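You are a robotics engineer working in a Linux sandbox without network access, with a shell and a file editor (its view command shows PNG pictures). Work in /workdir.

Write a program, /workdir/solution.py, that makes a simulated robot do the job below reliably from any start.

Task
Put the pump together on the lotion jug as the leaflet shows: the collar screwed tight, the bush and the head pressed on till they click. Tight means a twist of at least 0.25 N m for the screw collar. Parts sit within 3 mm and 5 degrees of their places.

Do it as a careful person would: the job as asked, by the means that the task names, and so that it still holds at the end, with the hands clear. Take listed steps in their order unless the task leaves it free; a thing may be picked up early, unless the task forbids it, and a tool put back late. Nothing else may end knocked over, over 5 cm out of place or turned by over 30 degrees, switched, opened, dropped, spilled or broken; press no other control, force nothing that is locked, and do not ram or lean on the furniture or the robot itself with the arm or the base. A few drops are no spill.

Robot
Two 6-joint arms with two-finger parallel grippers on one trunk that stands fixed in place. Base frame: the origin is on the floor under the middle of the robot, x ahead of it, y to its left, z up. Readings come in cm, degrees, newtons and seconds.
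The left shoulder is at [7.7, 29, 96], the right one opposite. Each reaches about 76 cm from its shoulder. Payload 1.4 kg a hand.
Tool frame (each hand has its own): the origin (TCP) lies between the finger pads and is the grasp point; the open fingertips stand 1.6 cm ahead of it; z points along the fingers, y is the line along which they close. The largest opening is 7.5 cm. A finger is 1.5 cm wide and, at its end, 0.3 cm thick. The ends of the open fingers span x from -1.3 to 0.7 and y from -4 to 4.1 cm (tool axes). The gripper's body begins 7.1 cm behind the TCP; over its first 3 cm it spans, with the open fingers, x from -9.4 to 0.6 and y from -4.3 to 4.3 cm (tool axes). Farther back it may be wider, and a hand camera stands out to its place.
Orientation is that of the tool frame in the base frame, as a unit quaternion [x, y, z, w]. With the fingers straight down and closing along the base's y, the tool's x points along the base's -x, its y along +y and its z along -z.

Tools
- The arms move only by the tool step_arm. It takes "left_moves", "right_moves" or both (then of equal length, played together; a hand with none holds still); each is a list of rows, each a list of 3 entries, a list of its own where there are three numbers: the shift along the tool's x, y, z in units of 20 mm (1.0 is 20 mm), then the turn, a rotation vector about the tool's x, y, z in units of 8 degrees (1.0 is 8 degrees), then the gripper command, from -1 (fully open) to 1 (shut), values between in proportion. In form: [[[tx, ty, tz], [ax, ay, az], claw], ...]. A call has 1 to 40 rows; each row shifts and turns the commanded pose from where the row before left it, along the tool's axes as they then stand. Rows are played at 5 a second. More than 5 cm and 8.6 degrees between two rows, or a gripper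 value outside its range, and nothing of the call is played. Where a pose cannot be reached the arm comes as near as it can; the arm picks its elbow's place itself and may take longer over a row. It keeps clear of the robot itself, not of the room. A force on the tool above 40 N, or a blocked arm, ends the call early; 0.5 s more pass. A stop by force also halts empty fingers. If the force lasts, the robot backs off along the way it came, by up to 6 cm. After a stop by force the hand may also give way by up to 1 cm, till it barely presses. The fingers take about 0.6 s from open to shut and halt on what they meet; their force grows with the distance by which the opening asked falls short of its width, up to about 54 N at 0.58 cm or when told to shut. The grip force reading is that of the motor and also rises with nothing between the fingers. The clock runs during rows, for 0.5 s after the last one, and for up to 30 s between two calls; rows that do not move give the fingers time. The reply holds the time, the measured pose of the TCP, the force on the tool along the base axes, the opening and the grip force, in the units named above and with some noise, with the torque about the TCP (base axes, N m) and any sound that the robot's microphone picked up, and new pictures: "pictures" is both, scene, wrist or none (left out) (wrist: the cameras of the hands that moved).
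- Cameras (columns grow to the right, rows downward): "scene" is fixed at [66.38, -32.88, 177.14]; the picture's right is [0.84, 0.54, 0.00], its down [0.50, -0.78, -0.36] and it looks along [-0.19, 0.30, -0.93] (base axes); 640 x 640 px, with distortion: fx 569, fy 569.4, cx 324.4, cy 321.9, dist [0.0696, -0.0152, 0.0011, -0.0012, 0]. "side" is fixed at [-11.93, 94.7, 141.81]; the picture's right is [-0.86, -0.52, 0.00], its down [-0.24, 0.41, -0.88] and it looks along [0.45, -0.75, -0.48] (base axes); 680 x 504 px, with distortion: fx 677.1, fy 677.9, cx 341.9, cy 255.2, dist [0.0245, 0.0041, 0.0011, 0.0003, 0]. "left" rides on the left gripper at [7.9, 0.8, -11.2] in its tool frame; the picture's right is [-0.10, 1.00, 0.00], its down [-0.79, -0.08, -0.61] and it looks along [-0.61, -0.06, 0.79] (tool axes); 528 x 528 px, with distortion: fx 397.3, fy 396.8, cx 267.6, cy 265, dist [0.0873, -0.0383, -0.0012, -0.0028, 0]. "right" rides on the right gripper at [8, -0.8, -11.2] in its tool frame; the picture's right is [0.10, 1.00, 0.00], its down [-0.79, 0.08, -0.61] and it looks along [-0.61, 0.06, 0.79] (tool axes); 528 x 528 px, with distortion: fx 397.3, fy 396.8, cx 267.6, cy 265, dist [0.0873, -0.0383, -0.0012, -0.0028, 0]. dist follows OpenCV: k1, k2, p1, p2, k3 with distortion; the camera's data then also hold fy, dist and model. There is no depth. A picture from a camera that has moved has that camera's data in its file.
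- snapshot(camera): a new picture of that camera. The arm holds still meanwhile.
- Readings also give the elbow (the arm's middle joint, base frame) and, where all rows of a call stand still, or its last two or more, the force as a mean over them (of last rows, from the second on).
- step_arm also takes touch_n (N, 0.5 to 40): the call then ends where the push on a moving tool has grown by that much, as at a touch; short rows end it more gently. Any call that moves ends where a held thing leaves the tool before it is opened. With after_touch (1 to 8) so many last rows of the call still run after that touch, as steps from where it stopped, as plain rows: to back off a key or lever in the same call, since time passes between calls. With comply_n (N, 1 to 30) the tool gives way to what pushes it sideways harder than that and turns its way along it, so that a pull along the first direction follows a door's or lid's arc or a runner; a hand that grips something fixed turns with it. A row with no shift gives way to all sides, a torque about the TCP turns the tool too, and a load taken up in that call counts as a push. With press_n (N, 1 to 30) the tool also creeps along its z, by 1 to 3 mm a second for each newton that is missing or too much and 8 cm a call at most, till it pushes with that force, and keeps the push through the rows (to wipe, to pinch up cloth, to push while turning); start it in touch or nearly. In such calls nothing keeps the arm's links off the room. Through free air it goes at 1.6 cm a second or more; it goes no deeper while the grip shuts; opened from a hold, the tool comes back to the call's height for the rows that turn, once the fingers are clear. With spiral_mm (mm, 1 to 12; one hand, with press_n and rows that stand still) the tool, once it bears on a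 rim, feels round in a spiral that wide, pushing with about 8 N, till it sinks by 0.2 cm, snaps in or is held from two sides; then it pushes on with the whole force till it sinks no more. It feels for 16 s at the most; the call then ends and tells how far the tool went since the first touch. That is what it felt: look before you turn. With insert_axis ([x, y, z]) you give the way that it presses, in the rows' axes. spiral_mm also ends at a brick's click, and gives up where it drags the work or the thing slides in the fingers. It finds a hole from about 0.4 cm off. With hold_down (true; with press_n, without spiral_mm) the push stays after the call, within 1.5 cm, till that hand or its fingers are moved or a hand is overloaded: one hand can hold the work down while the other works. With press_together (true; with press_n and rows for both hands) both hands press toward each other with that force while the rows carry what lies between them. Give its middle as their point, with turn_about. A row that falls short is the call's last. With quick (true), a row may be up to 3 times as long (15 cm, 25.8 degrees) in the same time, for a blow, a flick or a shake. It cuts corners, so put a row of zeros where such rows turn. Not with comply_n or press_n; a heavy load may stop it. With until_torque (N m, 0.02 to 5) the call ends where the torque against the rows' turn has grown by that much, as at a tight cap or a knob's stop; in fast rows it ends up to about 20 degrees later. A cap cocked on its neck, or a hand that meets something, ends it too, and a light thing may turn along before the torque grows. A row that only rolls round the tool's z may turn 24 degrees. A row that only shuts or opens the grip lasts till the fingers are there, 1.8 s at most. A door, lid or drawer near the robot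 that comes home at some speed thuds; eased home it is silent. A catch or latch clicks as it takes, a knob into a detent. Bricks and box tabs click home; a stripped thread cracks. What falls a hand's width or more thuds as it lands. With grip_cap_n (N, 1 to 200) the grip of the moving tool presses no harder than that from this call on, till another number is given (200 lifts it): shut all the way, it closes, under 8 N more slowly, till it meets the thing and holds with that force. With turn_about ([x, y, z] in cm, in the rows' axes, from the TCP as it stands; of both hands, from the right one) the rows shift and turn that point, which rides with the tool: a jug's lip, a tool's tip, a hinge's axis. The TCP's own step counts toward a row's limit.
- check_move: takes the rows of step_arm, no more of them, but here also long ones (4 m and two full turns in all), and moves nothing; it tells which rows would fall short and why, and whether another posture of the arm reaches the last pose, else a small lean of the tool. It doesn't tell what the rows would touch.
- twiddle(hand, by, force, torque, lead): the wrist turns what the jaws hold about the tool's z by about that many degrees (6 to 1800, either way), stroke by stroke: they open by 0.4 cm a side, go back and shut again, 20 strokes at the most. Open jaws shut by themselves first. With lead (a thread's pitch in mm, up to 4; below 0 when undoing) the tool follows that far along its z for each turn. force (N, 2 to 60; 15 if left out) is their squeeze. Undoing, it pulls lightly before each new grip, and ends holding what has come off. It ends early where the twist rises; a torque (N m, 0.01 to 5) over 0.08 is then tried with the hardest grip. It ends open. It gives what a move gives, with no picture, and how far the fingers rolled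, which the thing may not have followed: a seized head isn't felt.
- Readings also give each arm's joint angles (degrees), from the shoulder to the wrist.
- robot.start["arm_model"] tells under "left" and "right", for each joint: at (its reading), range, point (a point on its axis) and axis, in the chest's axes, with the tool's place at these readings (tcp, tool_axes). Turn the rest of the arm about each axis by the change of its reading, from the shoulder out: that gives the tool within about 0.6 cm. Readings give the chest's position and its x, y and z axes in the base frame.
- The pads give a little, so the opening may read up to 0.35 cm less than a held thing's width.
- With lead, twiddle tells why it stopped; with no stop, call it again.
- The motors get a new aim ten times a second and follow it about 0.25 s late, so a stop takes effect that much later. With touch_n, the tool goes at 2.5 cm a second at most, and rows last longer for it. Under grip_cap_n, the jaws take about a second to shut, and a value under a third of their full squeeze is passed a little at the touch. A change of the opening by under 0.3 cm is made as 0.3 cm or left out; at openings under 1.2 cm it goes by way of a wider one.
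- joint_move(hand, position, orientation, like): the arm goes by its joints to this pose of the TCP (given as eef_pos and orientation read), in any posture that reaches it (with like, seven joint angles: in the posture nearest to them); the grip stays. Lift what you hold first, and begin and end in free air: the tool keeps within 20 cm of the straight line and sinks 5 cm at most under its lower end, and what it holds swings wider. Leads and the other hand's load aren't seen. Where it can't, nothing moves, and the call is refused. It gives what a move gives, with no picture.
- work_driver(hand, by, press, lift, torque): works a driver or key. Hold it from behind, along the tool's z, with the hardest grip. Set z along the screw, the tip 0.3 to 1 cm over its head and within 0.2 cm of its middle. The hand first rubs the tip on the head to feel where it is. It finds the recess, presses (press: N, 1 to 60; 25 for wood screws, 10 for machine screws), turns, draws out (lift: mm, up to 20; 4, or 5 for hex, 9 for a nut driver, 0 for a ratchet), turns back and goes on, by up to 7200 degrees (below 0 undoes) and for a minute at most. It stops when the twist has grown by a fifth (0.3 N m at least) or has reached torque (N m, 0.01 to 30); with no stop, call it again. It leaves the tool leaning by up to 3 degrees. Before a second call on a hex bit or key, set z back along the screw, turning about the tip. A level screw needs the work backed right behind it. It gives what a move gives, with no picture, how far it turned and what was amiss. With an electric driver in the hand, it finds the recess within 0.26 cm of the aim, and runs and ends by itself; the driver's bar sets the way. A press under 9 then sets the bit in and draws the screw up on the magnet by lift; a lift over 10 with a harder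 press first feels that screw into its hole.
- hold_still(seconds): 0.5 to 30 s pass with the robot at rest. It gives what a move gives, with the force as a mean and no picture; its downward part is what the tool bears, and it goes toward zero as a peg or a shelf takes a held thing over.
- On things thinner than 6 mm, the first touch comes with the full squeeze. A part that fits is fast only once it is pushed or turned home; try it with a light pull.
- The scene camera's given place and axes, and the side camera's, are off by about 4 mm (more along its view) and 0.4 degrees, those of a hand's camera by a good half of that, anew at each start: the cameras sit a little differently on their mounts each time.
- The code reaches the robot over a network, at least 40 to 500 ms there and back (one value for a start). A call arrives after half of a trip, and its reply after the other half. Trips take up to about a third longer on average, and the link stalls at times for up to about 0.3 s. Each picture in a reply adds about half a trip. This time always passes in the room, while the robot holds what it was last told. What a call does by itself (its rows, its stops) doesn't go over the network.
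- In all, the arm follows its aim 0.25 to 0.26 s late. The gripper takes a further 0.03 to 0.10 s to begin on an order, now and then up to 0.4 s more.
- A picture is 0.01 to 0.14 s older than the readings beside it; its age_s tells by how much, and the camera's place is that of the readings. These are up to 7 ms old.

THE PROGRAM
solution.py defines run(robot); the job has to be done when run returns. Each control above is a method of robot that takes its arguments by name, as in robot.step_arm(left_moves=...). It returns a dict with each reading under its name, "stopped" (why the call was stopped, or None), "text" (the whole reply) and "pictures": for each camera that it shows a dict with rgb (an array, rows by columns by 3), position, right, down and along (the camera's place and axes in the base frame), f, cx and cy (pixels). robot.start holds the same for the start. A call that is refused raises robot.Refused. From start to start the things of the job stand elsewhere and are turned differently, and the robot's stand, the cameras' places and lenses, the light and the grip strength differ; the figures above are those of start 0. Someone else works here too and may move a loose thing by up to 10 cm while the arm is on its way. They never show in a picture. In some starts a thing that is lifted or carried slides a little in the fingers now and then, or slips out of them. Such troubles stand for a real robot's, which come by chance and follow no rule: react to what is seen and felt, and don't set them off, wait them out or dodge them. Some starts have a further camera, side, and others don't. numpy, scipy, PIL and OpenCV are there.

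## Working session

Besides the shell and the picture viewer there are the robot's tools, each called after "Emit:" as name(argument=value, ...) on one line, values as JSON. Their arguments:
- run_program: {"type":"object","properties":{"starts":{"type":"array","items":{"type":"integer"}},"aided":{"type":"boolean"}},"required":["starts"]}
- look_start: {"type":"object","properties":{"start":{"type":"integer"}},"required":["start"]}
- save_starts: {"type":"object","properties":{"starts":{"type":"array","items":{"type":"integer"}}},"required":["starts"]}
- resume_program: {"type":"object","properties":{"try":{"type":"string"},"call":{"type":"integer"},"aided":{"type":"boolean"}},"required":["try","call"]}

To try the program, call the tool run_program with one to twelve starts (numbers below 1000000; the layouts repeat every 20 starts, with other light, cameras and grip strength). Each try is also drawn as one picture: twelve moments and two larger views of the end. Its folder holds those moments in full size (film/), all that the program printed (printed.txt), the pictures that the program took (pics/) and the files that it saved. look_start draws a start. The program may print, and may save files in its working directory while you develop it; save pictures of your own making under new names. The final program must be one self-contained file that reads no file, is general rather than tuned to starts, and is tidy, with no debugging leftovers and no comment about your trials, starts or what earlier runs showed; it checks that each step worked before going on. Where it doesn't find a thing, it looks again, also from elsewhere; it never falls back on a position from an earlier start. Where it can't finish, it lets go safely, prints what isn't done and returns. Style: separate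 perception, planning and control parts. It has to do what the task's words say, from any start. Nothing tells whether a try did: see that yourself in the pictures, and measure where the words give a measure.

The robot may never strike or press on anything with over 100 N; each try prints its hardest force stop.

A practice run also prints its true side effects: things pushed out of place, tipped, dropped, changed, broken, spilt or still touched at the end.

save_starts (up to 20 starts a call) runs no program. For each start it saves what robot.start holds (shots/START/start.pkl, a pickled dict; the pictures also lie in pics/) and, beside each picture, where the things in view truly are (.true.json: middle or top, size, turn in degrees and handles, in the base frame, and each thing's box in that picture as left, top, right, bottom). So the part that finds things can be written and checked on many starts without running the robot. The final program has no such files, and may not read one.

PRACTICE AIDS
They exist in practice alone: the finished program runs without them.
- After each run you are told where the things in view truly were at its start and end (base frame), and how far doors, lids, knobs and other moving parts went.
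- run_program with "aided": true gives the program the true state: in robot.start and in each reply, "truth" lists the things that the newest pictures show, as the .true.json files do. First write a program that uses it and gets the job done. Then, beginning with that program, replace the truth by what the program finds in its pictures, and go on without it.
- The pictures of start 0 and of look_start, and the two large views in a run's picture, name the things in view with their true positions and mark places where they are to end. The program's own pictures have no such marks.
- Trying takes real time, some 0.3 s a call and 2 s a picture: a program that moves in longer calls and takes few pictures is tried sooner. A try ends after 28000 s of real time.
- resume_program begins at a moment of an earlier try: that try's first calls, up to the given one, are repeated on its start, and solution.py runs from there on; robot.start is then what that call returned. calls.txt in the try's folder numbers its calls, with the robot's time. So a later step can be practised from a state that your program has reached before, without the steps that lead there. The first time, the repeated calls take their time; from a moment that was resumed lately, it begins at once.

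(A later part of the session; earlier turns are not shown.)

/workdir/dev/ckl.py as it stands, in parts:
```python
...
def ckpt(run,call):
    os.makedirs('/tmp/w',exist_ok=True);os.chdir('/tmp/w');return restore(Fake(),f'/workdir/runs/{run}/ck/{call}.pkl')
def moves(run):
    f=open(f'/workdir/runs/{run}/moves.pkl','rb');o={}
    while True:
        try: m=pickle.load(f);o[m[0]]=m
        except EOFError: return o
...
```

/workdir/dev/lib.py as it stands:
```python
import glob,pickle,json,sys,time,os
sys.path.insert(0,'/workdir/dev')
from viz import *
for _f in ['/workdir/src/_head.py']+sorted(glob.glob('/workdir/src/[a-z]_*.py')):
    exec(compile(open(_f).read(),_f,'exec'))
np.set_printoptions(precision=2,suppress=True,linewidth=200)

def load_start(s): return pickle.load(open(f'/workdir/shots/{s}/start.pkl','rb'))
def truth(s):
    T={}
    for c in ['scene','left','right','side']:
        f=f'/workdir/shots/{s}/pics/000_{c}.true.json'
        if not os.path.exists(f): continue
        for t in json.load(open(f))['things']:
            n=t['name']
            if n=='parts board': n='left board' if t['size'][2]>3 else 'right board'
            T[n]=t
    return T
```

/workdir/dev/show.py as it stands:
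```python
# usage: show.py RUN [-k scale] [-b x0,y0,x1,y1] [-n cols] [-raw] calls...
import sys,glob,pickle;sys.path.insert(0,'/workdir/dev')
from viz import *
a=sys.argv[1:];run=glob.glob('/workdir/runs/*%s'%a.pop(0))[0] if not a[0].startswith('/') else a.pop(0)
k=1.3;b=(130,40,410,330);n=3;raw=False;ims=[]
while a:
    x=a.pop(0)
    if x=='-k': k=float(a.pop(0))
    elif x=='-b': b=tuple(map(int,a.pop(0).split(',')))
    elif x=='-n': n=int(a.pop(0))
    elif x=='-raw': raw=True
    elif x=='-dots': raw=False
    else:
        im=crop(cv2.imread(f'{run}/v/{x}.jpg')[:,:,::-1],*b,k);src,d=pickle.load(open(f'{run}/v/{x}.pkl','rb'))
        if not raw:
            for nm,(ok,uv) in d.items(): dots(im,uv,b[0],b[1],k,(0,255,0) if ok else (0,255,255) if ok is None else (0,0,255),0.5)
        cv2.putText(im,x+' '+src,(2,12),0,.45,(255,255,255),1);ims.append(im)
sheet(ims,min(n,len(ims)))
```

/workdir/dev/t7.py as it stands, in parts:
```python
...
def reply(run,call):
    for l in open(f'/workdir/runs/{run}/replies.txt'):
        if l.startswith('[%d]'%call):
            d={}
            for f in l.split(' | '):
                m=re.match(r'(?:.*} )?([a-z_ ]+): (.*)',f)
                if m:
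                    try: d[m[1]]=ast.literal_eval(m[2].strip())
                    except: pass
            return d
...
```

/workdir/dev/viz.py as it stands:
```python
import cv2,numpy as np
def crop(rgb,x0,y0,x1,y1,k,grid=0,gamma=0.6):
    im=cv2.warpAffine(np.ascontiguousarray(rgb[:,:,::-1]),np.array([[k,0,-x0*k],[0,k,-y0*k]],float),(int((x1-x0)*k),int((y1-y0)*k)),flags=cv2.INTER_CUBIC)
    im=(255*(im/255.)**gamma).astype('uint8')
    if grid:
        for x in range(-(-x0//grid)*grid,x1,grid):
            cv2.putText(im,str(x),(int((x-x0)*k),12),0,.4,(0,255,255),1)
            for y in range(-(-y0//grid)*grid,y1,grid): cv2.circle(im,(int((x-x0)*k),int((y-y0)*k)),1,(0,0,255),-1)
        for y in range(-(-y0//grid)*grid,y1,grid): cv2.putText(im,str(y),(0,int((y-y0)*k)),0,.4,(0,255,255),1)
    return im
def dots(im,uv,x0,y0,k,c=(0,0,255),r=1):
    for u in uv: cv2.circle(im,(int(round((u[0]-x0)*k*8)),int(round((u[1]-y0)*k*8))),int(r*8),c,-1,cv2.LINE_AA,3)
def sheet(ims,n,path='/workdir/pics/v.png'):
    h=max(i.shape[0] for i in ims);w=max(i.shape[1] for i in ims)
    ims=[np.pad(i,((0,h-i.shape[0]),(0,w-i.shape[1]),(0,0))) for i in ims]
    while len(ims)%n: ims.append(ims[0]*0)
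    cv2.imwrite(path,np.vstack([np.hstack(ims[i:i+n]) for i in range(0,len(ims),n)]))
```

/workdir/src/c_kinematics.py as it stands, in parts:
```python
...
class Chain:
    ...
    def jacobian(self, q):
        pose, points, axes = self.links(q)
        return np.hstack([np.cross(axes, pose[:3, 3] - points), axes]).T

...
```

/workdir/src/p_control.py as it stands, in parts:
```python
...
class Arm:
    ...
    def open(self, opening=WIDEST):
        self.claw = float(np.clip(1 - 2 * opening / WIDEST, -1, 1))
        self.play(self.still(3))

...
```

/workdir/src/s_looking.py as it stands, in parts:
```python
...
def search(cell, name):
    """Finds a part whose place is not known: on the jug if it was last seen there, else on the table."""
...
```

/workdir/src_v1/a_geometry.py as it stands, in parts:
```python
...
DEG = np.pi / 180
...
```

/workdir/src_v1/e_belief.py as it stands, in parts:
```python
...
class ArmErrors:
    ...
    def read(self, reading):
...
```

```bash
cd /workdir; cat src/e_belief.py; cat dev/hooks.py dev/ckl.py dev/lg.sh dev/ed.py build.py
```

```text
# ======================================================================================
# Perception 2: one Kalman filter over the arms' errors, the cameras and all things
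# ======================================================================================

class ArmErrors:
    """How a tool's true pose differs from its reading.

    The values are: the base's shift (3) and turn (3), the joints' offsets (6), the sag of elbow and
    wrist and the sway's gain (3), the links' lengths (3), and the joints' present play (6).
    """

    PLAY = np.array([0.15, 0.08, 0.07, 0.12, 0.08, 0.08]) * DEG
    SIGMA = np.r_[0.7, 0.5, 0.3, np.array([0.4, 0.5, 0.6, 0.05, 0.5, 0.2, 2.3, 2.3, 2.3, 0.2, 0.35, 0.15]) * DEG,
                  0.09, 0.09, 0.09, PLAY]
    USUAL = np.r_[0, 0, 0, np.array([0, -0.9, 0, 0, 0.7, 0, 0, 0, 0, 0.1, 0.75, -0.27]) * DEG, np.zeros(9)]

    def __init__(self, chain, reading):
        self.chain, self.values = chain, self.USUAL.copy()
        self.read(reading)

    def read(self, reading):
        self.reading, self.q = reading, self.chain.solve(reading)[0]
        tool, points, axes = self.chain.links(self.q)
        palm = apply(tool, [-3, 0, -9])
        loads = [0.8 * (points[3] - points[2]) / 2 + 0.5 * (points[4] - points[2]) + 0.6 * (palm - points[2]),
                 0.5 * (points[4] - points[3]) + 0.6 * (palm - points[3])]
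        self.loading = np.zeros((6, 3))
        self.loading[[2, 3, 4], [0, 1, 2]] = [*(np.cross(loads, -UP) @ axes[2] / 20), self.q[4] - np.pi / 2]
        self.lengths = unit(np.diff(points[1:5], axis=0)).T

    def base(self):
        return nudge(frame(self.chain.base), self.values[:6]) @ frame(-self.chain.base)

    def offsets(self):
        return self.values[6:12] + self.loading @ self.values[12:15] + self.values[18:]

    def locate(self):
        """The true pose, and how it moves with the values."""
        q = self.q + self.offsets()
        pose = self.base() @ self.chain.pose(q) @ inv(self.chain.pose(self.q)) @ self.reading
        pose[:3, 3] += self.lengths @ self.values[15:18]
        J = self.chain.jacobian(q)
        stretch = np.vstack([self.lengths, np.zeros((3, 3))])
        return pose, np.hstack([carry(self.chain.base, pose[:3, 3]), J, J @ self.loading, stretch, J])

    def pose_at(self, q):
        return self.base() @ self.chain.pose(q + self.offsets())

    def solve(self, poses):
        """Joint readings at which the tool truly has these poses, and the angle left to a limit."""
        return self.chain.solve(inv(self.base()) @ poses, self.offsets())


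class Belief:
    """Poses, each relative to a parent (None is the base), with one covariance over all their steps."""

    def __init__(self):
        self.arms, self.poses, self.parents, self.slots = {}, {}, {}, {}
        self.covariance = np.zeros((0, 0))

    def _reset(self, name, block):
        if name not in self.slots:
            self.slots[name] = slice(len(self.covariance), len(self.covariance) + len(block))
            self.covariance = np.pad(self.covariance, (0, len(block)))
        slot = self.slots[name]
        self.covariance[slot] = self.covariance[:, slot] = 0
        self.covariance[slot, slot] = block

    def add_arm(self, hand, arm):
        self.arms[hand] = arm
        self._reset(hand, np.diag(arm.SIGMA ** 2))

    def put(self, name, pose, covariance, parent=None):
        """Starts afresh with a pose; the covariance is in the thing's own axes."""
        self.poses[name], self.parents[name] = pose, parent
        self._reset(name, restated(covariance, pose))

    def forget(self, name):
        self.poses.pop(name, None)
        self.parents.pop(name, None)

    def loosen(self, name, covariance):
        """Allows for the thing having moved; the covariance is in its own axes."""
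        self.covariance[self.slots[name], self.slots[name]] += restated(covariance, self.poses[name])

    def distrust(self, hand):
        """Allows for what was learnt about an arm being wrong."""
        self.covariance[self.slots[hand], self.slots[hand]] += np.diag(ArmErrors.SIGMA ** 2)

    def saved(self):
        return dict(self.poses), self.covariance.copy(), {hand: arm.values.copy() for hand, arm in self.arms.items()}

    def restore(self, saved):
        self.poses, self.covariance = dict(saved[0]), saved[1].copy()
        for hand, values in saved[2].items():
            self.arms[hand].values = values.copy()

    def arm_moved(self, hand, travel):
        """Once the arm has moved, each joint rests anywhere in its play."""
        arm, slot = self.arms[hand], self.slots[hand]
        kept, play = np.exp(-(travel + 0.15 * travel.max()) / (3 * arm.PLAY)), np.arange(slot.stop - 6, slot.stop)
        arm.values[-6:] *= kept
        self.covariance[play] *= kept[:, None]
        self.covariance[:, play] *= kept
        self.covariance[play, play] += (1 - kept ** 2) * arm.PLAY ** 2

    def locate(self, name):
        """The pose in the base frame, and how it moves with the whole state."""
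        J = np.zeros((6, len(self.covariance)))
        if name is None:
            return np.eye(4), J
        if name in self.arms:
            pose, J[:, self.slots[name]] = self.arms[name].locate()
            return pose, J
        parent, J = self.locate(self.parents[name])
        pose = parent @ self.poses[name]
        J = carry(parent[:3, 3], pose[:3, 3]) @ J
        J[:, self.slots[name]] += both(parent)
        return pose, J

    def pose(self, name):
        return self.locate(name)[0]

    def between(self, viewer, name):
        """The pose in the viewer's frame, and how it moves with the whole state."""
        (A, JA), (B, JB) = self.locate(viewer), self.locate(name)
        return inv(A) @ B, both(A).T @ (JB - carry(A[:3, 3], B[:3, 3]) @ JA)

    def doubt(self, viewer, name):
        J = self.between(viewer, name)[1]
        return J @ self.covariance @ J.T

    def attach(self, name, parent):
        """From now on the thing moves with this parent."""
        pose, J = self.between(parent, name)
        change = np.eye(len(self.covariance))
        change[self.slots[name]] = J
        self.covariance = change @ self.covariance @ change.T
        self.poses[name], self.parents[name] = pose, parent

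    def correct(self, J, misses, noise):
        reach = self.covariance @ J.T
        gain = np.linalg.solve(J @ reach + noise, reach.T).T
        step = gain @ misses
        self.covariance -= gain @ reach.T
        self.covariance = (self.covariance + self.covariance.T) / 2
        for hand, arm in self.arms.items():
            arm.values += step[self.slots[hand]]
        for name, pose in self.poses.items():
            self.poses[name] = nudge(pose, step[self.slots[name]])

    def constrain(self, viewer, name, rule, sigma):
        """Takes in that rule(pose in the viewer's frame) is zero, within sigma."""
        pose, J = self.between(viewer, name)
        value = np.atleast_1d(rule(pose))
        slopes = np.array([(np.atleast_1d(rule(nudge(pose, step))) - value) / 1e-4 for step in np.eye(6) * 1e-4])
        self.correct(slopes.T @ J, -value, np.diag(np.broadcast_to(sigma, value.shape) ** 2))

    def absorb(self, camera, name, fit, nuisance):
        """Takes in a fit; the nuisance is the covariance of the errors that it cannot know of."""
        pose, J = self.between(camera, name)
        sizes, axes = np.linalg.eigh(fit.information * 0.3)
        sizes, axes = sizes[sizes > 1], axes[:, sizes > 1]
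        H = (axes * np.sqrt(sizes)).T
        misses = H @ gap(pose, fit.pose) + axes.T @ fit.pull * 0.3 / np.sqrt(sizes)
        self.correct(H @ J, misses, np.eye(len(H)) + H @ nuisance @ H.T)
# development hooks: logging, overlay pictures, checkpoints, truth
exec(open('/workdir/dev/truthy.py').read())
import traceback
class Dev: calls=0; pics=0; out=None; truth={}; t0=time.time(); last=None; raw=False
def log(*a):
    if Dev.out is None: Dev.out=open('log.txt','w')
    print('[%d]'%Dev.calls,*[('%.2f'%x if isinstance(x,(float,np.floating)) else x) for x in a],file=Dev.out,flush=True)
def describe(t):
    if t.hand is None: return 'NONE'
    f=lambda T:'-' if T is None else '%.0f/%.0f'%(heading(np.cross(T[:3,1],UP))/DEG,np.arccos(-T[2,2])/DEG)
    return '%s %s %.1f %s>%s h%.1f w%.1f'%(type(t.target).__name__,t.hand[0],t.cost,f(t.take.tool),f(t.leave.tool),t.leave.height,t.hold.width)
def note_truth(r):
    t=r.get('truth')
    if t is None: return
    for x in (t['things'] if isinstance(t,dict) else t):
        n=short(x)
        if n: Dev.truth[n]=dict(x,call=Dev.calls)
class Proxy:
    def __init__(s,robot): s.r=robot;s.start=robot.start;s.Refused=robot.Refused;s.f=open('replies.txt','w');note_truth(robot.start)
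    def __getattr__(s,k):
        if k.startswith('__'): raise AttributeError(k)
        fn=getattr(s.r,k)
        def call(**kw):
            r=fn(**kw);Dev.calls+=1;note_truth(r)
            if k!='snapshot':
                Dev.last=r
                print('[%d]'%Dev.calls,k,{a:(len(b) if a.endswith('moves') else b) for a,b in kw.items()},r['text'].replace('\n',' | '),file=s.f,flush=True)
                if r.get('stopped'): log('STOPPED',r['stopped'])
                for key in r:
                    if 'sound' in key or 'hear' in key: log('SOUND',r[key])
            return r
        return call
_fit=View.fit
def _dev_fit(self,name,guess=None,covariance=None):
    f=_fit(self,name,guess,covariance)
    self.fits.append((name,f))
    return f
View.fit=_dev_fit
_init=View.__init__
def _dev_init(self,scene,source,data):
    _init(self,scene,source,data);self.fits=[];self.call=Dev.calls
View.__init__=_dev_init
_study=View.study
def _dev_study(self,names):
    self.fits=[];r=_study(self,names);dots_={};txt=[]
    for n,f in self.fits:
        if f.count<8: continue
        txt.append('%s%s %.2f/%.0f/%d'%(n,'' if r.get(n) else ('?' if r.get(n) is None else '!'),f.support,f.surprise,f.count))
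        o=Outline(self.picture,SHAPES[n],f.pose,self.hider([n]));dots_[n]=(r.get(n),o.seen_at(f.pose)[0].astype('f4')) if len(o) else (None,np.zeros((0,2)))
    log('  look',self.source,', '.join(txt))
    os.makedirs('v',exist_ok=True);pickle.dump((self.source,dots_),open('v/%d.pkl'%self.call,'wb'))
    cv2.imwrite('v/%d.jpg'%self.call,self.picture.rgb[:,:,::-1],[1,95])
    return r
View.study=_dev_study
def truth_report(cell,names):
    for n in names:
        t=Dev.truth.get(n)
        if t and cell.scene.knows(n): log('   TRUTH',n,t['centre'],'tilt',t['tilt'],'yaw',t['yaw'],'@',t['call'],'belief-true',true_point(n,cell.scene.pose(n))-t['centre'])
def checkpoint(cell,tag):
    b=cell.scene.belief
    st=dict(calls=Dev.calls,scene={k:v for k,v in cell.scene.__dict__.items() if k not in('belief','arms')},poses=b.poses,parents=b.parents,slots=b.slots,cov=b.covariance,
            arms={h:(a.values,a.reading) for h,a in b.arms.items()},ctl={h:(a.aim,a.claw,a.gripped) for h,a in cell.arms.items()},truth=Dev.truth,start=Dev.start,tag=tag)
    os.makedirs('ck',exist_ok=True);pickle.dump(st,open('ck/%d.pkl'%Dev.calls,'wb'));log('CHECKPOINT',tag,Dev.calls,'real %.0f cpu %.0f'%(time.time()-Dev.t0,time.process_time()))
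def restore(robot,path):
    st=pickle.load(open(path,'rb'));Dev.start=st['start'];px=Proxy(robot);px.start=st['start'];cell=Cell(px);b=cell.scene.belief
    cell.scene.__dict__.update(st['scene']);b.poses,b.parents,b.slots,b.covariance=st['poses'],st['parents'],st['slots'],st['cov']
    for h in HANDS:
        b.arms[h].values=st['arms'][h][0];b.arms[h].read(st['arms'][h][1]);cell.arms[h].aim,cell.arms[h].claw,cell.arms[h].gripped=st['ctl'][h]
    Dev.calls=st['calls'];Dev.truth=st['truth'];return cell
def begin(robot):
    Dev.start={k:v for k,v in robot.start.items() if k!='truth'};return Cell(Proxy(robot))
_rows=Arm.rows
def _dev_rows(self,w):
    self.dev_goal=(self.model.q.copy(),np.array(w[-1]),self.aim.copy());return _rows(self,w)
Arm.rows=_dev_rows
_play=Arm.play
def _dev_play(self,rows,**o):
    g=self.__dict__.pop('dev_goal',None);r=_play(self,rows,**o)
    if g is not None:
        c=self.model.chain;e=gap(c.pose(g[1]),c.pose(self.model.q))
        if Dev.raw: log('  move',self.hand[0],len(rows),'dq',(g[1]-g[0])/DEG,'err',(self.model.q-g[1])/DEG,'xyz',e[:3],'F',np.array(r[self.hand+'_force']))
        with open('moves.pkl','ab') as f: pickle.dump((Dev.calls,self.hand,g,self.aim.copy(),self.model.q.copy(),rows,o,r['stopped']),f)
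    return r
Arm.play=_dev_play

import builtins
def dev_run(robot,ck=None,first=None,last=None):
    if ck and robot.start['time']>0:
        def far(c):
            st=pickle.load(open('/workdir/runs/%s/ck/%s.pkl'%tuple(c.split(':')[:2]),'rb'))
            return sum(size(st['arms'][h][1][:3,3]-robot.start[h+'_eef_pos']) for h in HANDS)
        c=min(ck.split(','),key=far).split(':');ck='/workdir/runs/%s/ck/%s.pkl'%tuple(c[:2]);first=c[2].replace('_',' ');last=c[3].replace('_',' ') if len(c)>3 else last
    else: ck=None
    cell=restore(robot,ck) if ck else begin(robot);names=list(PARTS);left=names[names.index(first) if first else 0:names.index(last)+1 if last else None]
    try:
        try:
            if not ck: survey(cell);log('KNOWN',[n for n in PARTS if cell.scene.knows(n)]);truth_report(cell,list(PARTS));checkpoint(cell,'survey')
            for n in list(left):
                fit_part(cell,n);left.remove(n);truth_report(cell,[n]);checkpoint(cell,n)
        except (Setback,Impasse) as e: log('GIVE UP',e)
        stand_down(cell)
    except Exception: log('CRASH',traceback.format_exc())
    log('END',left or 'DONE','real %.0f cpu %.0f'%(time.time()-Dev.t0,time.process_time()),'sim',Dev.last['time'])
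_find_part=find_part
def find_part(view,name,**k):
    n=len(view.fits);r=_find_part(view,name,**k);del view.fits[n:]
    if r: log('  found',name,view.scene.pose(name)[:3,3],'tilt %.0f'%(tilt(view.scene.pose(name))/DEG),'support %.2f'%view.supports.get(name,0))
    return r
_find_on_jug=find_on_jug
def find_on_jug(views,name,poses):
    for v in views: v.fits=[]
    r=_find_on_jug(views,name,poses)
    log('  on jug',name,r,[' '.join('%.2f/%d'%(f.support,f.count) for n,f in v.fits[:min(len(poses),12)]) for v in views]);return r
for _n in ('take','put_on','set_down','press_home','screw_tight','search'):
    def _w(f,_n=_n):
        def g(cell,name,*a):
            checkpoint(cell,'before %s %s'%(_n,name));return f(cell,name,*a)
        return g
    globals()[_n]=_w(globals()[_n])
exec(open('/workdir/dev/lib.py').read());exec(open('/workdir/dev/hooks.py').read())
class Fake:
    Refused=Exception;start={}
def ckpt(run,call):
    os.makedirs('/tmp/w',exist_ok=True);os.chdir('/tmp/w');return restore(Fake(),f'/workdir/runs/{run}/ck/{call}.pkl')
def moves(run):
    f=open(f'/workdir/runs/{run}/moves.pkl','rb');o={}
    while True:
        try: m=pickle.load(f);o[m[0]]=m
        except EOFError: return o
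def picture(run,call,cell=None):
    return cv2.imread(f'/workdir/runs/{run}/v/{call}.jpg')[:,:,::-1]
#!/bin/bash
# lg.sh RUN [from] [to] [-a]
f=$(ls -d /workdir/runs/*$1)/log.txt
awk -v a=${2:-0} -v b=${3:-99999} '{ if (match($0,/^\[[0-9]+\]/)) n=substr($0,2,RLENGTH-2)+0; if (n>=a && n<=b) print }' $f | if [ "$4" == "-a" ]; then cat; else grep -v "  look\|CHECKPOINT\|  move"; fi | cut -c1-${W:-170}
def sub(f,a,b,n=1):
    p='/workdir/src/'+f;s=open(p).read()
    assert s.count(a)>=1,(f,a)
    assert n==0 or s.count(a)==n,(f,a,s.count(a))
    open(p,'w').write(s.replace(a,b))
def swap(f,start,end,new):
    "replaces from the text start up to (not including) the text end"
    p='/workdir/src/'+f;s=open(p).read()
    assert s.count(start)==1,(f,start,s.count(start))
    i=s.index(start);j=s.index(end,i+len(start)) if end else len(s)
    open(p,'w').write(s[:i]+new+s[j:])
# usage: build.py            -> the final program
#        build.py dev [args of dev_run]   -> with logging hooks
import glob,sys
parts=[open(f).read().strip('\n') for f in ['/workdir/src/_head.py']+sorted(glob.glob('/workdir/src/[a-z]_*.py'))]
text='\n\n\n'.join(parts)+'\n'
if sys.argv[1:2]==['dev']:
    hooks=open('/workdir/dev/hooks.py').read()
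    text+="\nimport glob,pickle,json,sys,time,os\nnp.set_printoptions(precision=2,suppress=True,linewidth=200)\n"+hooks
    text+="\ndef run(robot):\n    dev_run(robot%s)\n"%''.join(','+a for a in sys.argv[2:])
else:
    text=''.join(l for l in text.splitlines(True) if not l.rstrip().endswith('#dev'))
compile(text,'solution.py','exec');open('/workdir/solution.py','w').write(text);print(len(text.splitlines()),'lines')
```

```bash
cd /workdir; ls runs/024_start19; W=170 dev/lg.sh 024_start19 483 560 | head -70; grep -n "" runs/024_start19/calls.txt | sed -n 505,522p | cut -c1-260
```

```text
calls.txt
ck
film
film.png
log.txt
moves.pkl
pics
printed.txt
replies.txt
solution.py
v
[483] head OnJug r 0.2 ->11/40 h0.0 w3.8
[491] miss [0.1  0.08 0.  ] turn 0.64 height 0.05
[495] miss [0.01 0.02 0.  ] turn 0.22 height 0.10
[496] STOPPED stopped in row 7 (right hand): the force on the tool changed by as much as was asked; the commanded pose now lies on the row's line, as far along as the too
[496] down True [-0.25 -0.14  0.  ] 1.01
[497] down at 1.47
[497] SETBACK head the head met something on its way down
[500] head OnJug r 0.2 ->11/40 h0.0 w3.8
[508] miss [ 0.07 -0.02  0.  ] turn 0.22 height -0.04
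[509] down False [-0.24 -0.08  0.  ] 0.42
[510] down at 0.97
[512] SOUND snap, pop
[516] SETBACK head a move was refused: row 2 steps farther than a row can; nothing moved
[519] STOPPED stopped in row 4 (right hand): the force on the tool passed its limit at 41 N (the readings are from after the stop); the commanded pose is now the measured
[522]   on jug head True ['0.73/240 0.74/237 0.18/181 0.27/216 0.45/255 0.20/189 0.20/174 0.75/239 0.75/238 0.20/179 0.28/211 0.52/237']
[522] rests head height 0.05 miss [ 0.08 -0.1   0.  ] turn 4.34
[522] SETBACK head the head does not sit right
[525] head OnJug r 0.3 13/34>12/30 h0.0 w3.8
[533] grasp error [-0.02  0.01 -0.04 -0.25 -0.22  0.21]
[534] opening 3.65 3.76
[536] head OnJug r 0.0 ->15/30 h0.0 w3.8
[544] miss [-0.47 -0.06  0.  ] turn 0.66 height 0.78
[548] miss [-0.64 -0.13  0.  ] turn 0.77 height 0.71
[552] miss [-0.15 -0.08  0.  ] turn 4.06 height 0.75
[556] miss [-0.21 -0.04  0.  ] turn 4.97 height 0.69
[560] miss [-0.09 -0.01  0.  ] turn 3.92 height 0.71
505:505 1095.5 s step_arm
506:506 1097.4 s step_arm
507:507 1097.6 s snapshot
508:508 1098.3 s snapshot
509:509 1101.1 s step_arm
510:510 1101.3 s snapshot
511:511 1103.8 s step_arm
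512:512 1106.5 s step_arm
513:513 1109.2 s step_arm
514:514 1111.9 s step_arm
515:515 1114.6 s step_arm
516:516 1116.1 s step_arm
517:517 1117.6 s step_arm
518:518 1118.9 s step_arm
519:519 1121.0 s step_arm
520:520 1126.4 s step_arm
521:521 1129.2 s step_arm
522:522 1129.3 s snapshot
```

```bash
cd /workdir; grep -E "^\[(509|51[0-9]|520)\]" runs/024_start19/replies.txt | cut -c1-1100; python dev/show.py 024_start19 -n 3 -k 1 507 508 510 522 523 2>&1 | tail -3
```

```text
[509] step_arm {'right_moves': 8, 'pictures': 'none', 'touch_n': 10} time: 1101.1 | left_eef_pos: [42.29, -4.49, 101.56] | left_orientation: [0.348, 0.831, -0.148, 0.408] | left_force: [-1.8, 1.0, -0.5] | left_mean force: [-1.77, 1.25, -0.21] | left_ft_torque: [0.02, 0.04, -0.05] | left_grip_width: 2.38 | left_grasp_force: 0.0 | left_joint angles: [44.1, 15.0, 0.0, 92.2, 21.3, 91.0, -2.0] | left_elbow: [12.3, 23.79, 121.5] | right_eef_pos: [53.07, -13.35, 93.82] | right_orientation: [-0.088, 0.938, 0.037, 0.333] | right_force: [-2.1, -0.2, 6.0] | right_mean force: [-2.06, -0.59, 5.7] | right_ft_torque: [0.01, 0.06, -0.01] | right_grip_width: 3.65 | right_grasp_force: 28.4 | right_joint angles: [20.6, 25.7, 0.0, 88.4, 27.1, 95.6, 7.9] | right_elbow: [18.59, -25.29, 119.81] | right joints allow a turn about the tool's z of: [110.0, -40.0] | chest position: [-0.01, 0.0, 96.0] | chest axes: [[1.0, 0.0, 0.0001], [0.0, 1.0, 0.0], [-0.0001, 0.0, 1.0]]
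[511] step_arm {'right_moves': 6, 'pictures': 'none', 'grip_cap_n': 54.0} time: 1103.8 | left_eef_pos: [42.3, -4.5, 101.57] | left_orientation: [0.348, 0.831, -0.148, 0.408] | left_force: [-0.8, 2.1, 0.1] | left_mean force: [-1.56, 1.34, 0.0] | left_ft_torque: [0.08, 0.04, -0.04] | left_grip_width: 2.38 | left_grasp_force: 0.0 | left_joint angles: [44.1, 15.0, 0.0, 92.2, 21.3, 91.0, -2.0] | left_elbow: [12.39, 23.81, 121.51] | right_eef_pos: [53.11, -13.4, 93.77] | right_orientation: [-0.087, 0.938, 0.037, 0.334] | right_force: [-0.7, 0.2, 7.0] | right_mean force: [-1.41, 0.15, 6.37] | right_ft_torque: [0.01, 0.1, -0.01] | right_grip_width: 3.62 | right_grasp_force: 49.9 | right_joint angles: [20.6, 25.7, 0.0, 88.6, 26.8, 95.6, 7.9] | right_elbow: [18.59, -25.29, 119.81] | right joints allow a turn about the tool's z of: [110.0, -40.0] | chest position: [-0.02, 0.0, 96.0] | chest axes: [[1.0, 0.0, 0.0002], [0.0, 1.0, 0.0], [-0.0002, 0.0, 1.0]]
[512] step_arm {'right_moves': 10, 'pictures': 'none', 'press_n': 24, 'insert_axis': [0.663953739918564, -0.00286844003966233, 0.7477681480912995]} time: 1106.5 | left_eef_pos: [42.29, -4.49, 101.58] | left_orientation: [0.348, 0.831, -0.148, 0.408] | left_force: [-0.9, 1.2, -0.1] | left_mean force: [-1.22, 1.04, 0.09] | left_ft_torque: [0.02, 0.07, -0.05] | left_grip_width: 2.38 | left_grasp_force: 0.0 | left_joint angles: [44.1, 15.0, 0.0, 92.2, 21.3, 91.1, -2.0] | left_elbow: [12.39, 23.81, 121.51] | right_eef_pos: [53.99, -13.19, 92.37] | right_orientation: [-0.086, 0.927, 0.04, 0.364] | right_force: [-10.2, -4.4, 21.6] | right_mean force: [-7.68, -2.23, 18.2] | right_ft_torque: [-0.02, 0.26, 0.0] | right_grip_width: 3.62 | right_grasp_force: 49.9 | right_joint angles: [20.6, 25.9, 0.0, 93.4, 18.1, 96.1, 7.6] | right_elbow: [18.71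, -25.2, 119.8] | right joints allow a turn about the tool's z of: [110.0, -130.0] | chest position: [-0.07, 0.02, 96.0] | chest axes: [[1.0, 0.0, 0.0007], [0.0, 1.0, 0.0], [-0.0007, 0.0, 1.0]] | heard: snap, pop
[513] step_arm {'right_moves': 10, 'pictures': 'none', 'press_n': 28, 'insert_axis': [0.7084223533483428, -0.0027705248546735007, 0.7057833190635966]} time: 1109.2 | left_eef_pos: [42.3, -4.5, 101.58] | left_orientation: [0.348, 0.831, -0.148, 0.408] | left_force: [-0.1, 1.2, 0.9] | left_mean force: [-0.77, 1.2, 0.04] | left_ft_torque: [0.02, 0.03, -0.06] | left_grip_width: 2.38 | left_grasp_force: 0.0 | left_joint angles: [44.1, 15.1, 0.0, 92.2, 21.3, 91.1, -2.0] | left_elbow: [12.39, 23.81, 121.51] | right_eef_pos: [56.43, -12.67, 92.07] | right_orientation: [-0.081, 0.9, 0.044, 0.426] | right_force: [-5.9, -3.1, 21.4] | right_mean force: [-8.63, -3.12, 22.35] | right_ft_torque: [-0.07, 0.16, 0.09] | right_grip_width: 3.62 | right_grasp_force: 49.2 | right_joint angles: [20.7, 27.0, 0.0, 97.1, 5.6, 97.4, 7.0] | right_elbow: [19.11, -25.11, 119.5] | right joints allow a turn about the tool's z of: [110.0, -130.0] | chest position: [-0.06, 0.02, 96.0] | chest axes: [[1.0, 0.0, 0.0005], [0.0, 1.0, 0.0], [-0.0005, 0.0, 1.0]]
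[514] step_arm {'right_moves': 10, 'pictures': 'none', 'press_n': 30, 'insert_axis': [0.7971222601740413, -0.002606884853754834, 0.6038123106449457]} time: 1111.9 | left_eef_pos: [42.31, -4.5, 101.58] | left_orientation: [0.348, 0.831, -0.148, 0.408] | left_force: [-1.2, 0.4, 0.0] | left_mean force: [-1.03, 0.92, -0.01] | left_ft_torque: [0.04, 0.03, -0.01] | left_grip_width: 2.38 | left_grasp_force: 0.1 | left_joint angles: [44.1, 15.1, 0.0, 92.2, 21.3, 91.1, -2.0] | left_elbow: [12.39, 23.81, 121.51] | right_eef_pos: [58.02, -12.47, 91.08] | right_orientation: [-0.072, 0.872, 0.049, 0.482] | right_force: [-2.4, -3.0, 24.5] | right_mean force: [-3.65, -3.28, 22.89] | right_ft_torque: [-0.12, 0.13, 0.14] | right_grip_width: 3.6 | right_grasp_force: 49.3 | right_joint angles: [20.7, 28.5, 0.0, 102.7, -8.8, 98.6, 6.5] | right_elbow: [19.71, -24.8, 119.2] | right joints allow a turn about the tool's z of: [110.0, -80.0] | chest position: [-0.05, 0.02, 96.0] | chest axes: [[1.0, 0.0, 0.0005], [0.0, 1.0, 0.0], [-0.0005, 0.0, 1.0]]
[515] step_arm {'right_moves': 10, 'pictures': 'none', 'press_n': 1, 'insert_axis': [0.866583360457936, -0.009825514006936244, 0.4989356057167417]} time: 1114.6 | left_eef_pos: [42.31, -4.5, 101.58] | left_orientation: [0.348, 0.831, -0.148, 0.408] | left_force: [-0.8, 1.1, 0.3] | left_mean force: [-0.85, 0.71, 0.08] | left_ft_torque: [0.04, 0.04, -0.02] | left_grip_width: 2.38 | left_grasp_force: 0.0 | left_joint angles: [44.1, 15.1, 0.0, 92.2, 21.3, 91.1, -2.0] | left_elbow: [12.39, 23.81, 121.51] | right_eef_pos: [57.14, -12.58, 92.51] | right_orientation: [-0.082, 0.904, 0.042, 0.418] | right_force: [-1.6, -0.9, 10.8] | right_mean force: [-0.64, -1.64, 13.88] | right_ft_torque: [0.06, -0.29, 0.01] | right_grip_width: 3.6 | right_grasp_force: 48.7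 | right_joint angles: [20.5, 28.6, 0.0, 92.9, 9.2, 97.3, 6.8] | right_elbow: [19.71, -24.9, 119.2] | right joints allow a turn about the tool's z of: [110.0, -130.0] | chest position: [-0.03, 0.02, 96.0] | chest axes: [[1.0, 0.0, 0.0002], [0.0, 1.0, 0.0], [-0.0002, 0.0, 1.0]]
[516] step_arm {'right_moves': 3, 'pictures': 'none'} time: 1116.1 | left_eef_pos: [42.32, -4.51, 101.58] | left_orientation: [0.348, 0.831, -0.148, 0.408] | left_force: [-0.7, 0.9, -0.6] | left_mean force: [-0.63, 0.75, 0.26] | left_ft_torque: [0.04, 0.04, -0.03] | left_grip_width: 2.38 | left_grasp_force: 0.0 | left_joint angles: [44.1, 15.1, 0.0, 92.2, 21.2, 91.1, -2.0] | left_elbow: [12.39, 23.81, 121.51] | right_eef_pos: [54.01, -13.29, 89.55] | right_orientation: [-0.092, 0.935, 0.034, 0.342] | right_force: [-2.5, -0.1, 0.9] | right_mean force: [-1.32, -0.58, 2.49] | right_ft_torque: [-0.04, -0.04, 0.0] | right_grip_width: 4.7 | right_grasp_force: 0.2 | right_joint angles: [20.5, 29.4, 0.0, 93.4, 17.4, 95.9, 7.1] | right_elbow: [20.0, -24.79, 119.02] | right joints allow a turn about the tool's z of: [110.0, -130.0] | chest position: [-0.0, -0.0, 96.01] | chest axes: [[1.0, 0.0, 0.0], [0.0, 1.0, 0.0], [0.0, 0.0, 1.0]]
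[517] step_arm {'left_moves': 3, 'pictures': 'none'} time: 1117.6 | left_eef_pos: [42.32, -4.51, 101.58] | left_orientation: [0.348, 0.831, -0.148, 0.408] | left_force: [-0.8, 0.6, 0.1] | left_mean force: [-0.68, 0.61, 0.25] | left_ft_torque: [0.01, 0.02, -0.02] | left_grip_width: 2.38 | left_grasp_force: 0.0 | left_joint angles: [44.1, 15.1, 0.0, 92.2, 21.2, 91.1, -1.9] | left_elbow: [12.39, 23.81, 121.51] | right_eef_pos: [54.0, -13.29, 89.55] | right_orientation: [-0.092, 0.935, 0.034, 0.342] | right_force: [-1.9, -1.2, 0.6] | right_mean force: [-1.95, -0.96, 0.78] | right_ft_torque: [-0.03, -0.05, 0.0] | right_grip_width: 4.7 | right_grasp_force: 0.2 | right_joint angles: [20.5, 29.4, 0.0, 93.4, 17.4, 95.9, 7.1] | right_elbow: [20.0, -24.79, 119.02] | left joints allow a turn about the tool's z of: [120.0, -120.0] | chest position: [-0.0, -0.0, 96.01] | chest axes: [[1.0, 0.0, 0.0], [0.0, 1.0, 0.0], [0.0, 0.0, 1.0]]
[518] step_arm {'right_moves': 3, 'pictures': 'none'} time: 1118.9 | left_eef_pos: [42.32, -4.51, 101.57] | left_orientation: [0.348, 0.831, -0.148, 0.408] | left_force: [-0.6, 1.2, 0.1] | left_mean force: [-0.34, 0.45, 0.17] | left_ft_torque: [0.04, 0.04, -0.03] | left_grip_width: 2.38 | left_grasp_force: 0.0 | left_joint angles: [44.1, 15.1, 0.0, 92.2, 21.2, 91.1, -1.9] | left_elbow: [12.39, 23.81, 121.51] | right_eef_pos: [54.0, -13.29, 89.54] | right_orientation: [-0.092, 0.935, 0.034, 0.342] | right_force: [-2.4, -1.1, 1.3] | right_mean force: [-1.88, -1.02, 0.46] | right_ft_torque: [-0.04, -0.05, 0.0] | right_grip_width: 4.7 | right_grasp_force: 0.0 | right_joint angles: [20.5, 29.4, 0.0, 93.4, 17.4, 95.9, 7.1] | right_elbow: [20.0, -24.79, 119.02] | right joints allow a turn about the tool's z of: [110.0, -130.0] | chest position: [-0.0, -0.0, 96.01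] | chest axes: [[1.0, 0.0, 0.0], [0.0, 1.0, 0.0], [0.0, 0.0, 1.0]]
[519] step_arm {'right_moves': 14, 'pictures': 'none'} time: 1121.0 | left_eef_pos: [42.29, -4.53, 101.59] | left_orientation: [0.349, 0.83, -0.149, 0.408] | left_force: [0.6, 0.7, 0.0] | left_ft_torque: [0.01, 0.0, 0.04] | left_grip_width: 2.38 | left_grasp_force: 0.1 | left_joint angles: [44.1, 15.1, 0.0, 92.2, 21.3, 91.0, -2.0] | left_elbow: [12.39, 23.81, 121.51] | right_eef_pos: [56.52, -12.44, 89.61] | right_orientation: [-0.088, 0.93, 0.042, 0.354] | right_force: [-1.7, 0.5, 5.8] | right_ft_torque: [0.01, 0.13, 0.01] | right_grip_width: 4.7 | right_grasp_force: 0.1 | right_joint angles: [20.2, 33.9, 0.0, 87.0, 17.6, 95.4, 7.4] | right_elbow: [21.7, -24.2, 117.89] | right joints allow a turn about the tool's z of: [110.0, -60.0] | chest position: [-0.02, -0.0, 96.01] | chest axes: [[1.0, 0.0, 0.0002], [0.0, 1.0, 0.0], [-0.0002, 0.0, 1.0]] | stops so far: 1, the hardest at 41 N | stopped in row 4 (right hand): the force on the tool passed its limit at 41 N (the readings are from after the stop); the commanded pose is now the measured one
[520] step_arm {'right_moves': 23, 'pictures': 'none'} time: 1126.4 | left_eef_pos: [42.29, -4.53, 101.59] | left_orientation: [0.349, 0.83, -0.149, 0.408] | left_force: [-0.6, -0.2, -0.3] | left_mean force: [0.09, -0.08, 0.05] | left_ft_torque: [0.01, -0.02, 0.0] | left_grip_width: 2.38 | left_grasp_force: 0.0 | left_joint angles: [44.1, 15.1, 0.0, 92.1, 21.3, 91.0, -2.0] | left_elbow: [12.39, 23.81, 121.51] | right_eef_pos: [28.05, -44.23, 100.5] | right_orientation: [0.134, 0.989, -0.01, 0.062] | right_force: [1.8, -0.8, 0.8] | right_mean force: [2.02, -1.36, 1.26] | right_ft_torque: [-0.03, -0.06, 0.01] | right_grip_width: 4.7 | right_grasp_force: 0.0 | right_joint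 angles: [-31.3, 0.9, 0.0, 97.2, 75.0, 88.2, -15.8] | right_elbow: [8.09, -31.28, 122.39] | right joints allow a turn about the tool's z of: [140.0, -100.0] | chest position: [-0.0, -0.0, 96.01] | chest axes: [[1.0, 0.0, 0.0], [0.0, 1.0, 0.0], [0.0, 0.0, 1.0]] | stops so far: 1, the hardest at 41 N
    im=crop(cv2.imread(f'{run}/v/{x}.jpg')[:,:,::-1],*b,k);src,d=pickle.load(open(f'{run}/v/{x}.pkl','rb'))
            ~~~~~~~~~~~~~~~~~~~~~~~~~~~~~~^^^^^^^^^^
TypeError: 'NoneType' object is not subscriptable
```

```bash
cd /workdir; python dev/show.py 024_start19 -n 3 -k 1 507 508 510 2>&1 | tail -3; ls runs/024_start19/v | grep jpg | tr '\n' ' ' | tail -c 400; W=200 dev/lg.sh 024_start19 505 530 -a
```

```text
495.jpg 497.jpg 503.jpg 504.jpg 507.jpg 508.jpg 510.jpg 522.jpg 529.jpg 53.jpg 531.jpg 533.jpg 536.jpg 539.jpg 540.jpg 543.jpg 544.jpg 547.jpg 548.jpg 551.jpg 552.jpg 555.jpg 556.jpg 559.jpg 56.jpg 560.jpg 565.jpg 57.jpg 572.jpg 573.jpg 576.jpg 577.jpg 580.jpg 581.jpg 6.jpg 60.jpg 61.jpg 64.jpg 65.jpg 69.jpg 71.jpg 73.jpg 77.jpg 8.jpg 80.jpg 81.jpg 84.jpg 85.jpg 88.jpg 89.jpg 92.jpg 93.jpg 95.jpg [507]   look right left board 0.94/1/109, leaflet 0.96/8/254, jug 0.82/1/59, barrel 0.88/1/95, piston 0.73/1/70, bush 0.80/1/264, collar 0.72/1/231, clip 0.78/0/230, head 0.51/7/287, head 0.50/0/289
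[508]   look left right board 0.87/0/257, leaflet 1.00/1/133, jug 0.66/1/231, barrel? 0.59/0/73, piston 0.63/1/79, bush 0.85/1/157, collar 0.76/0/298, clip 0.79/1/160, head 0.66/10/205
[508] miss [ 0.07 -0.02  0.  ] turn 0.22 height -0.04
[509] down False [-0.24 -0.08  0.  ] 0.42
[510]   look right left board 0.94/3/104, leaflet 0.96/5/252, jug? 0.70/0/63, barrel 0.90/1/95, piston? 0.53/0/19, bush 0.79/3/254, collar 0.75/0/256, clip 0.82/4/199, head 0.55/9/290, head 0.56/1/288
[510] down at 0.97
[512] SOUND snap, pop
[516] SETBACK head a move was refused: row 2 steps farther than a row can; nothing moved
[519] STOPPED stopped in row 4 (right hand): the force on the tool passed its limit at 41 N (the readings are from after the stop); the commanded pose is now the measured one
[519] CHECKPOINT before search head 519 real 912 cpu 108
[522]   look left right board 0.92/1/288, leaflet 1.00/2/119, jug 0.59/3/228, jug 0.65/4/225, barrel? 0.92/4/60, piston? 0.26/0/117, bush 0.65/2/222, collar 0.77/1/320, blue ball? 0.01/0/19, clip 0.55
[522]   on jug head True ['0.73/240 0.74/237 0.18/181 0.27/216 0.45/255 0.20/189 0.20/174 0.75/239 0.75/238 0.20/179 0.28/211 0.52/237']
[522] rests head height 0.05 miss [ 0.08 -0.1   0.  ] turn 4.34
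[522] SETBACK head the head does not sit right
[525] head OnJug r 0.3 13/34>12/30 h0.0 w3.8
[525] CHECKPOINT before take head 525 real 930 cpu 117
[529]   look right holder? 0.94/0/16, left board 0.94/1/320, right board? 0.71/0/8, leaflet 0.98/4/173, jug 0.62/6/211, barrel? 0.84/0/65, bush 0.72/5/169, collar 0.73/0/301, clip? 0.39/1/115, head 0.
```

View /workdir/pics/v.png

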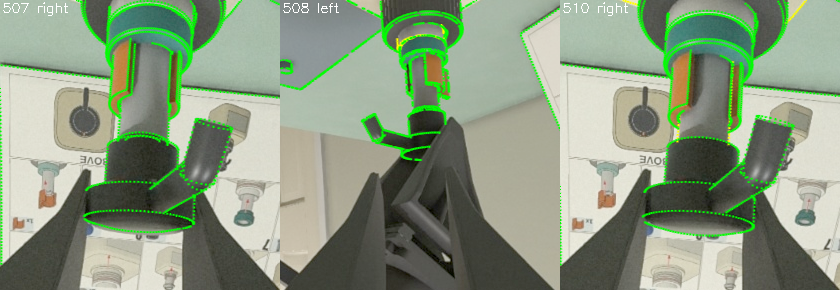

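```bash
cd /workdir; python dev/show.py 024_start19 -n 2 -k 2 522 529 2>&1 | tail -3; grep -h "heard" runs/0{14,16,17,20,21,22,23,24}*/replies.txt | sed -E 's/^(\[[0-9]+\]).*(heard.*)/\1 \2/' | sort | uniq -c | sort -k3 | awk '{print}' | head -60
```

```text
      1 [214] heard: snap
      1 [219] heard: snap
      1 [236] heard: snap
      1 [244] heard: snap
      1 [246] heard: snap
      1 [251] heard: snap
      1 [269] heard: snap
      1 [306] heard: snap
      1 [380] heard: snap
      1 [406] heard: snap
      1 [471] heard: snap
      1 [491] heard: snap
      1 [504] heard: snap
      1 [661] heard: snap
      1 [512] heard: snap, pop
      1 [403] heard: thud
      1 [446] heard: thud
      1 [492] heard: thud
      1 [536] heard: thud, thud
```

View /workdir/pics/v.png

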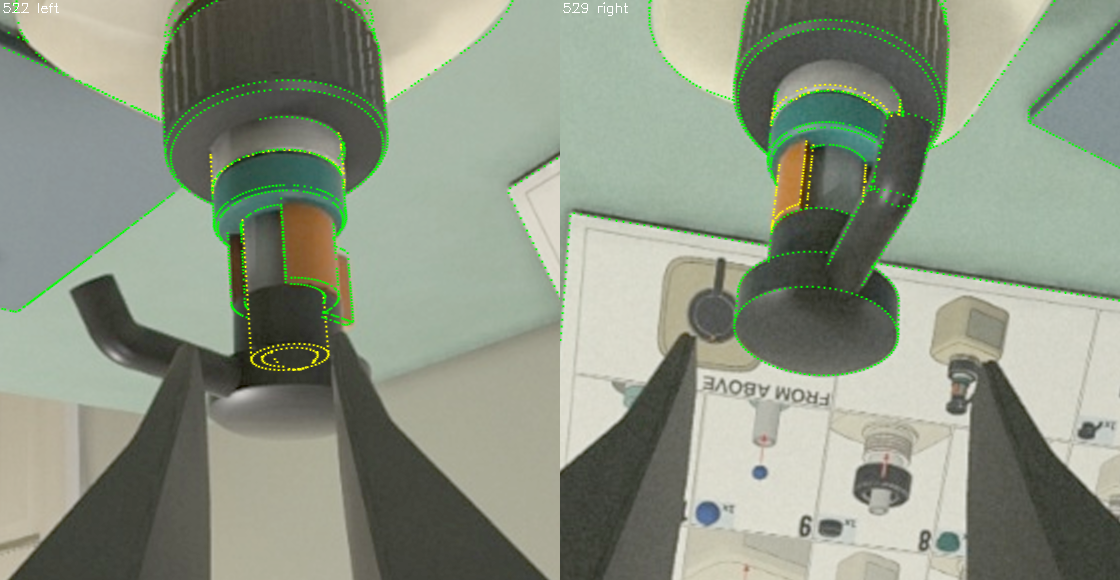

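```bash
cd /workdir; cat dev/t7.py | head -30; cat > dev/t8.py <<'EOF'
exec(open('/workdir/dev/ckl.py').read())
import re
rowsX=[];rowsY=[]
for run in sorted(glob.glob('/workdir/runs/024_start*')):
    run=os.path.basename(run)
    cks=sorted(int(os.path.basename(f)[:-4]) for f in glob.glob(f'/workdir/runs/{run}/ck/*.pkl'))
    cell=ckpt(run,cks[0]);M=moves(run)
    R={int(l[1:l.index(']')]):l for l in open(f'/workdir/runs/{run}/replies.txt')}
    for c,m in M.items():
        _,hand,g,aim,q,rows,o,st=m
        if st or c not in R: continue
        f=re.search(hand+r'_mean force: (\[.*?\])',R[c]);t=re.search(hand+r'_ft_torque: (\[.*?\])',R[c])
        if not f: continue
        w=np.r_[np.array(eval(f.group(1)))/100,eval(t.group(1))]
        J=cell.scene.arms[hand].chain.jacobian(q)
        rowsX.append(-J.T@w);rowsY.append(aim-q)
X=np.array(rowsX);Y=np.array(rowsY)
print(len(X))
for j in range(6):
    big=np.abs(Y[:,j])<20*DEG
    A=np.c_[Y[big,j],np.ones(big.sum())];k=np.linalg.lstsq(A,X[big,j],rcond=None)[0]
    print(j,'k',k,'corr',np.corrcoef(X[big,j],Y[big,j])[0,1],'sdY',Y[big,j].std()/DEG,'sdX',X[big,j].std())
    i=np.argsort(-np.abs(Y[:,j]))[:12];print('   ',Y[i,j]/DEG,'\n   ',X[i,j]/Y[i,j])
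EOF
OMP_NUM_THREADS=1 python dev/t8.py
```

```text
exec(open('/workdir/dev/lib.py').read())
import re,ast
def reply(run,call):
    for l in open(f'/workdir/runs/{run}/replies.txt'):
        if l.startswith('[%d]'%call):
            d={}
            for f in l.split(' | '):
                m=re.match(r'(?:.*} )?([a-z_ ]+): (.*)',f)
                if m:
                    try: d[m[1]]=ast.literal_eval(m[2].strip())
                    except: pass
            return d
if __name__=='__main__':
  for run,s,calls in (('020_start6',6,(134,194,200,202,209)),('020_start0',0,(597,))):
    sc=Scene(load_start(s))
    for c in calls:
        r=reply(run,c);sc.note(r)
        print(run,c)
        for h in HANDS:
            a=sc.arms[h];T,P,A=a.chain.links(a.q);print(' ',h,'q',a.q/DEG,'tcp',T[:3,3],'z',T[:3,2]);print('    ',P.round(1).tolist(), 'in tool',apply(inv(T),P[3:]).round(1).tolist())
        names=['f','f','palm','cam','upper','fore']
        L,R=sc.arm_solids('left'),sc.arm_solids('right');out=[]
        for i,(a,Ta) in enumerate(L):
            for j,(b,Tb) in enumerate(R):
                out.append((round(float(b.distance(apply(inv(Tb)@Ta,a.skin[:,0])).min()),1),names[i],names[j]))
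        print('  ',sorted(out)[:4])
  print(sc.arms['left'].chain.limits/DEG)
2090
0 k [18.13 -0.01] corr 0.17093752955360908 sdY 0.15095873308158286 sdX 0.27950690584869753
    [-1.27  0.82 -0.58  0.55 -0.55 -0.55  0.52 -0.5   0.5  -0.5  -0.49  0.48] 
    [-1.36 -7.99 -9.2  13.88  1.22 -8.44  8.32 -1.33 21.49 -7.33 -0.29  7.33]
1 k [16.34 -0.03] corr 0.16285691206048783 sdY 0.38250434638097175 sdX 0.6699199912698183
    [ 1.55  1.46  1.34 -1.29 -1.25 -1.24 -1.23  1.17  1.17  1.14 -1.12 -1.1 ] 
    [224.76  -2.11   9.11 -20.01  30.39  12.69 -10.1  -25.3  -48.83 -22.16  46.67  11.79]
2 k [ 6.76 -0.15] corr 0.06446049827842387 sdY 0.5120198782387244 sdX 0.9375978115020743
    [ 2.83  2.44 -2.29  2.24 -1.94 -1.81  1.81  1.8  -1.76 -1.76 -1.73 -1.69] 
    [-22.18   1.3    7.34 -33.5   43.83   5.08  24.48 -26.93   8.46 -37.57  42.45 -47.51]
3 k [-2.17 -0.16] corr -0.03450462837383687 sdY 0.668675482658692 sdX 0.7332255008035139
    [ 2.72  2.65  2.52 -2.51  2.36 -2.28 -2.1  -2.1   2.02  1.96 -1.92 -1.88] 
    [ 36.23  21.81  17.08  -4.32  18.17  18.89  -8.99   3.14 -10.63  16.8   24.06 -28.21]
4 k [3.8 0. ] corr 0.30405912963348775 sdY 0.4981031992748995 sdX 0.10872612670083552
    [4.97 4.6  4.48 4.11 3.5  2.13 1.82 1.78 1.64 1.6  1.56 1.49] 
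    [13.23 14.79 13.45 17.27 16.67  2.73  2.3   2.3   7.18  5.04  6.62 -0.95]
5 k [4.71 0.  ] corr 0.5224586459009035 sdY 0.6136652639112391 sdX 0.09647540342153176
    [4.28 4.27 3.8  3.68 3.65 3.59 3.59 3.59 3.29 3.07 3.06 2.99] 
    [7.75 5.77 6.   7.23 7.62 5.9  5.82 6.64 5.06 5.72 5.87 6.99]
```

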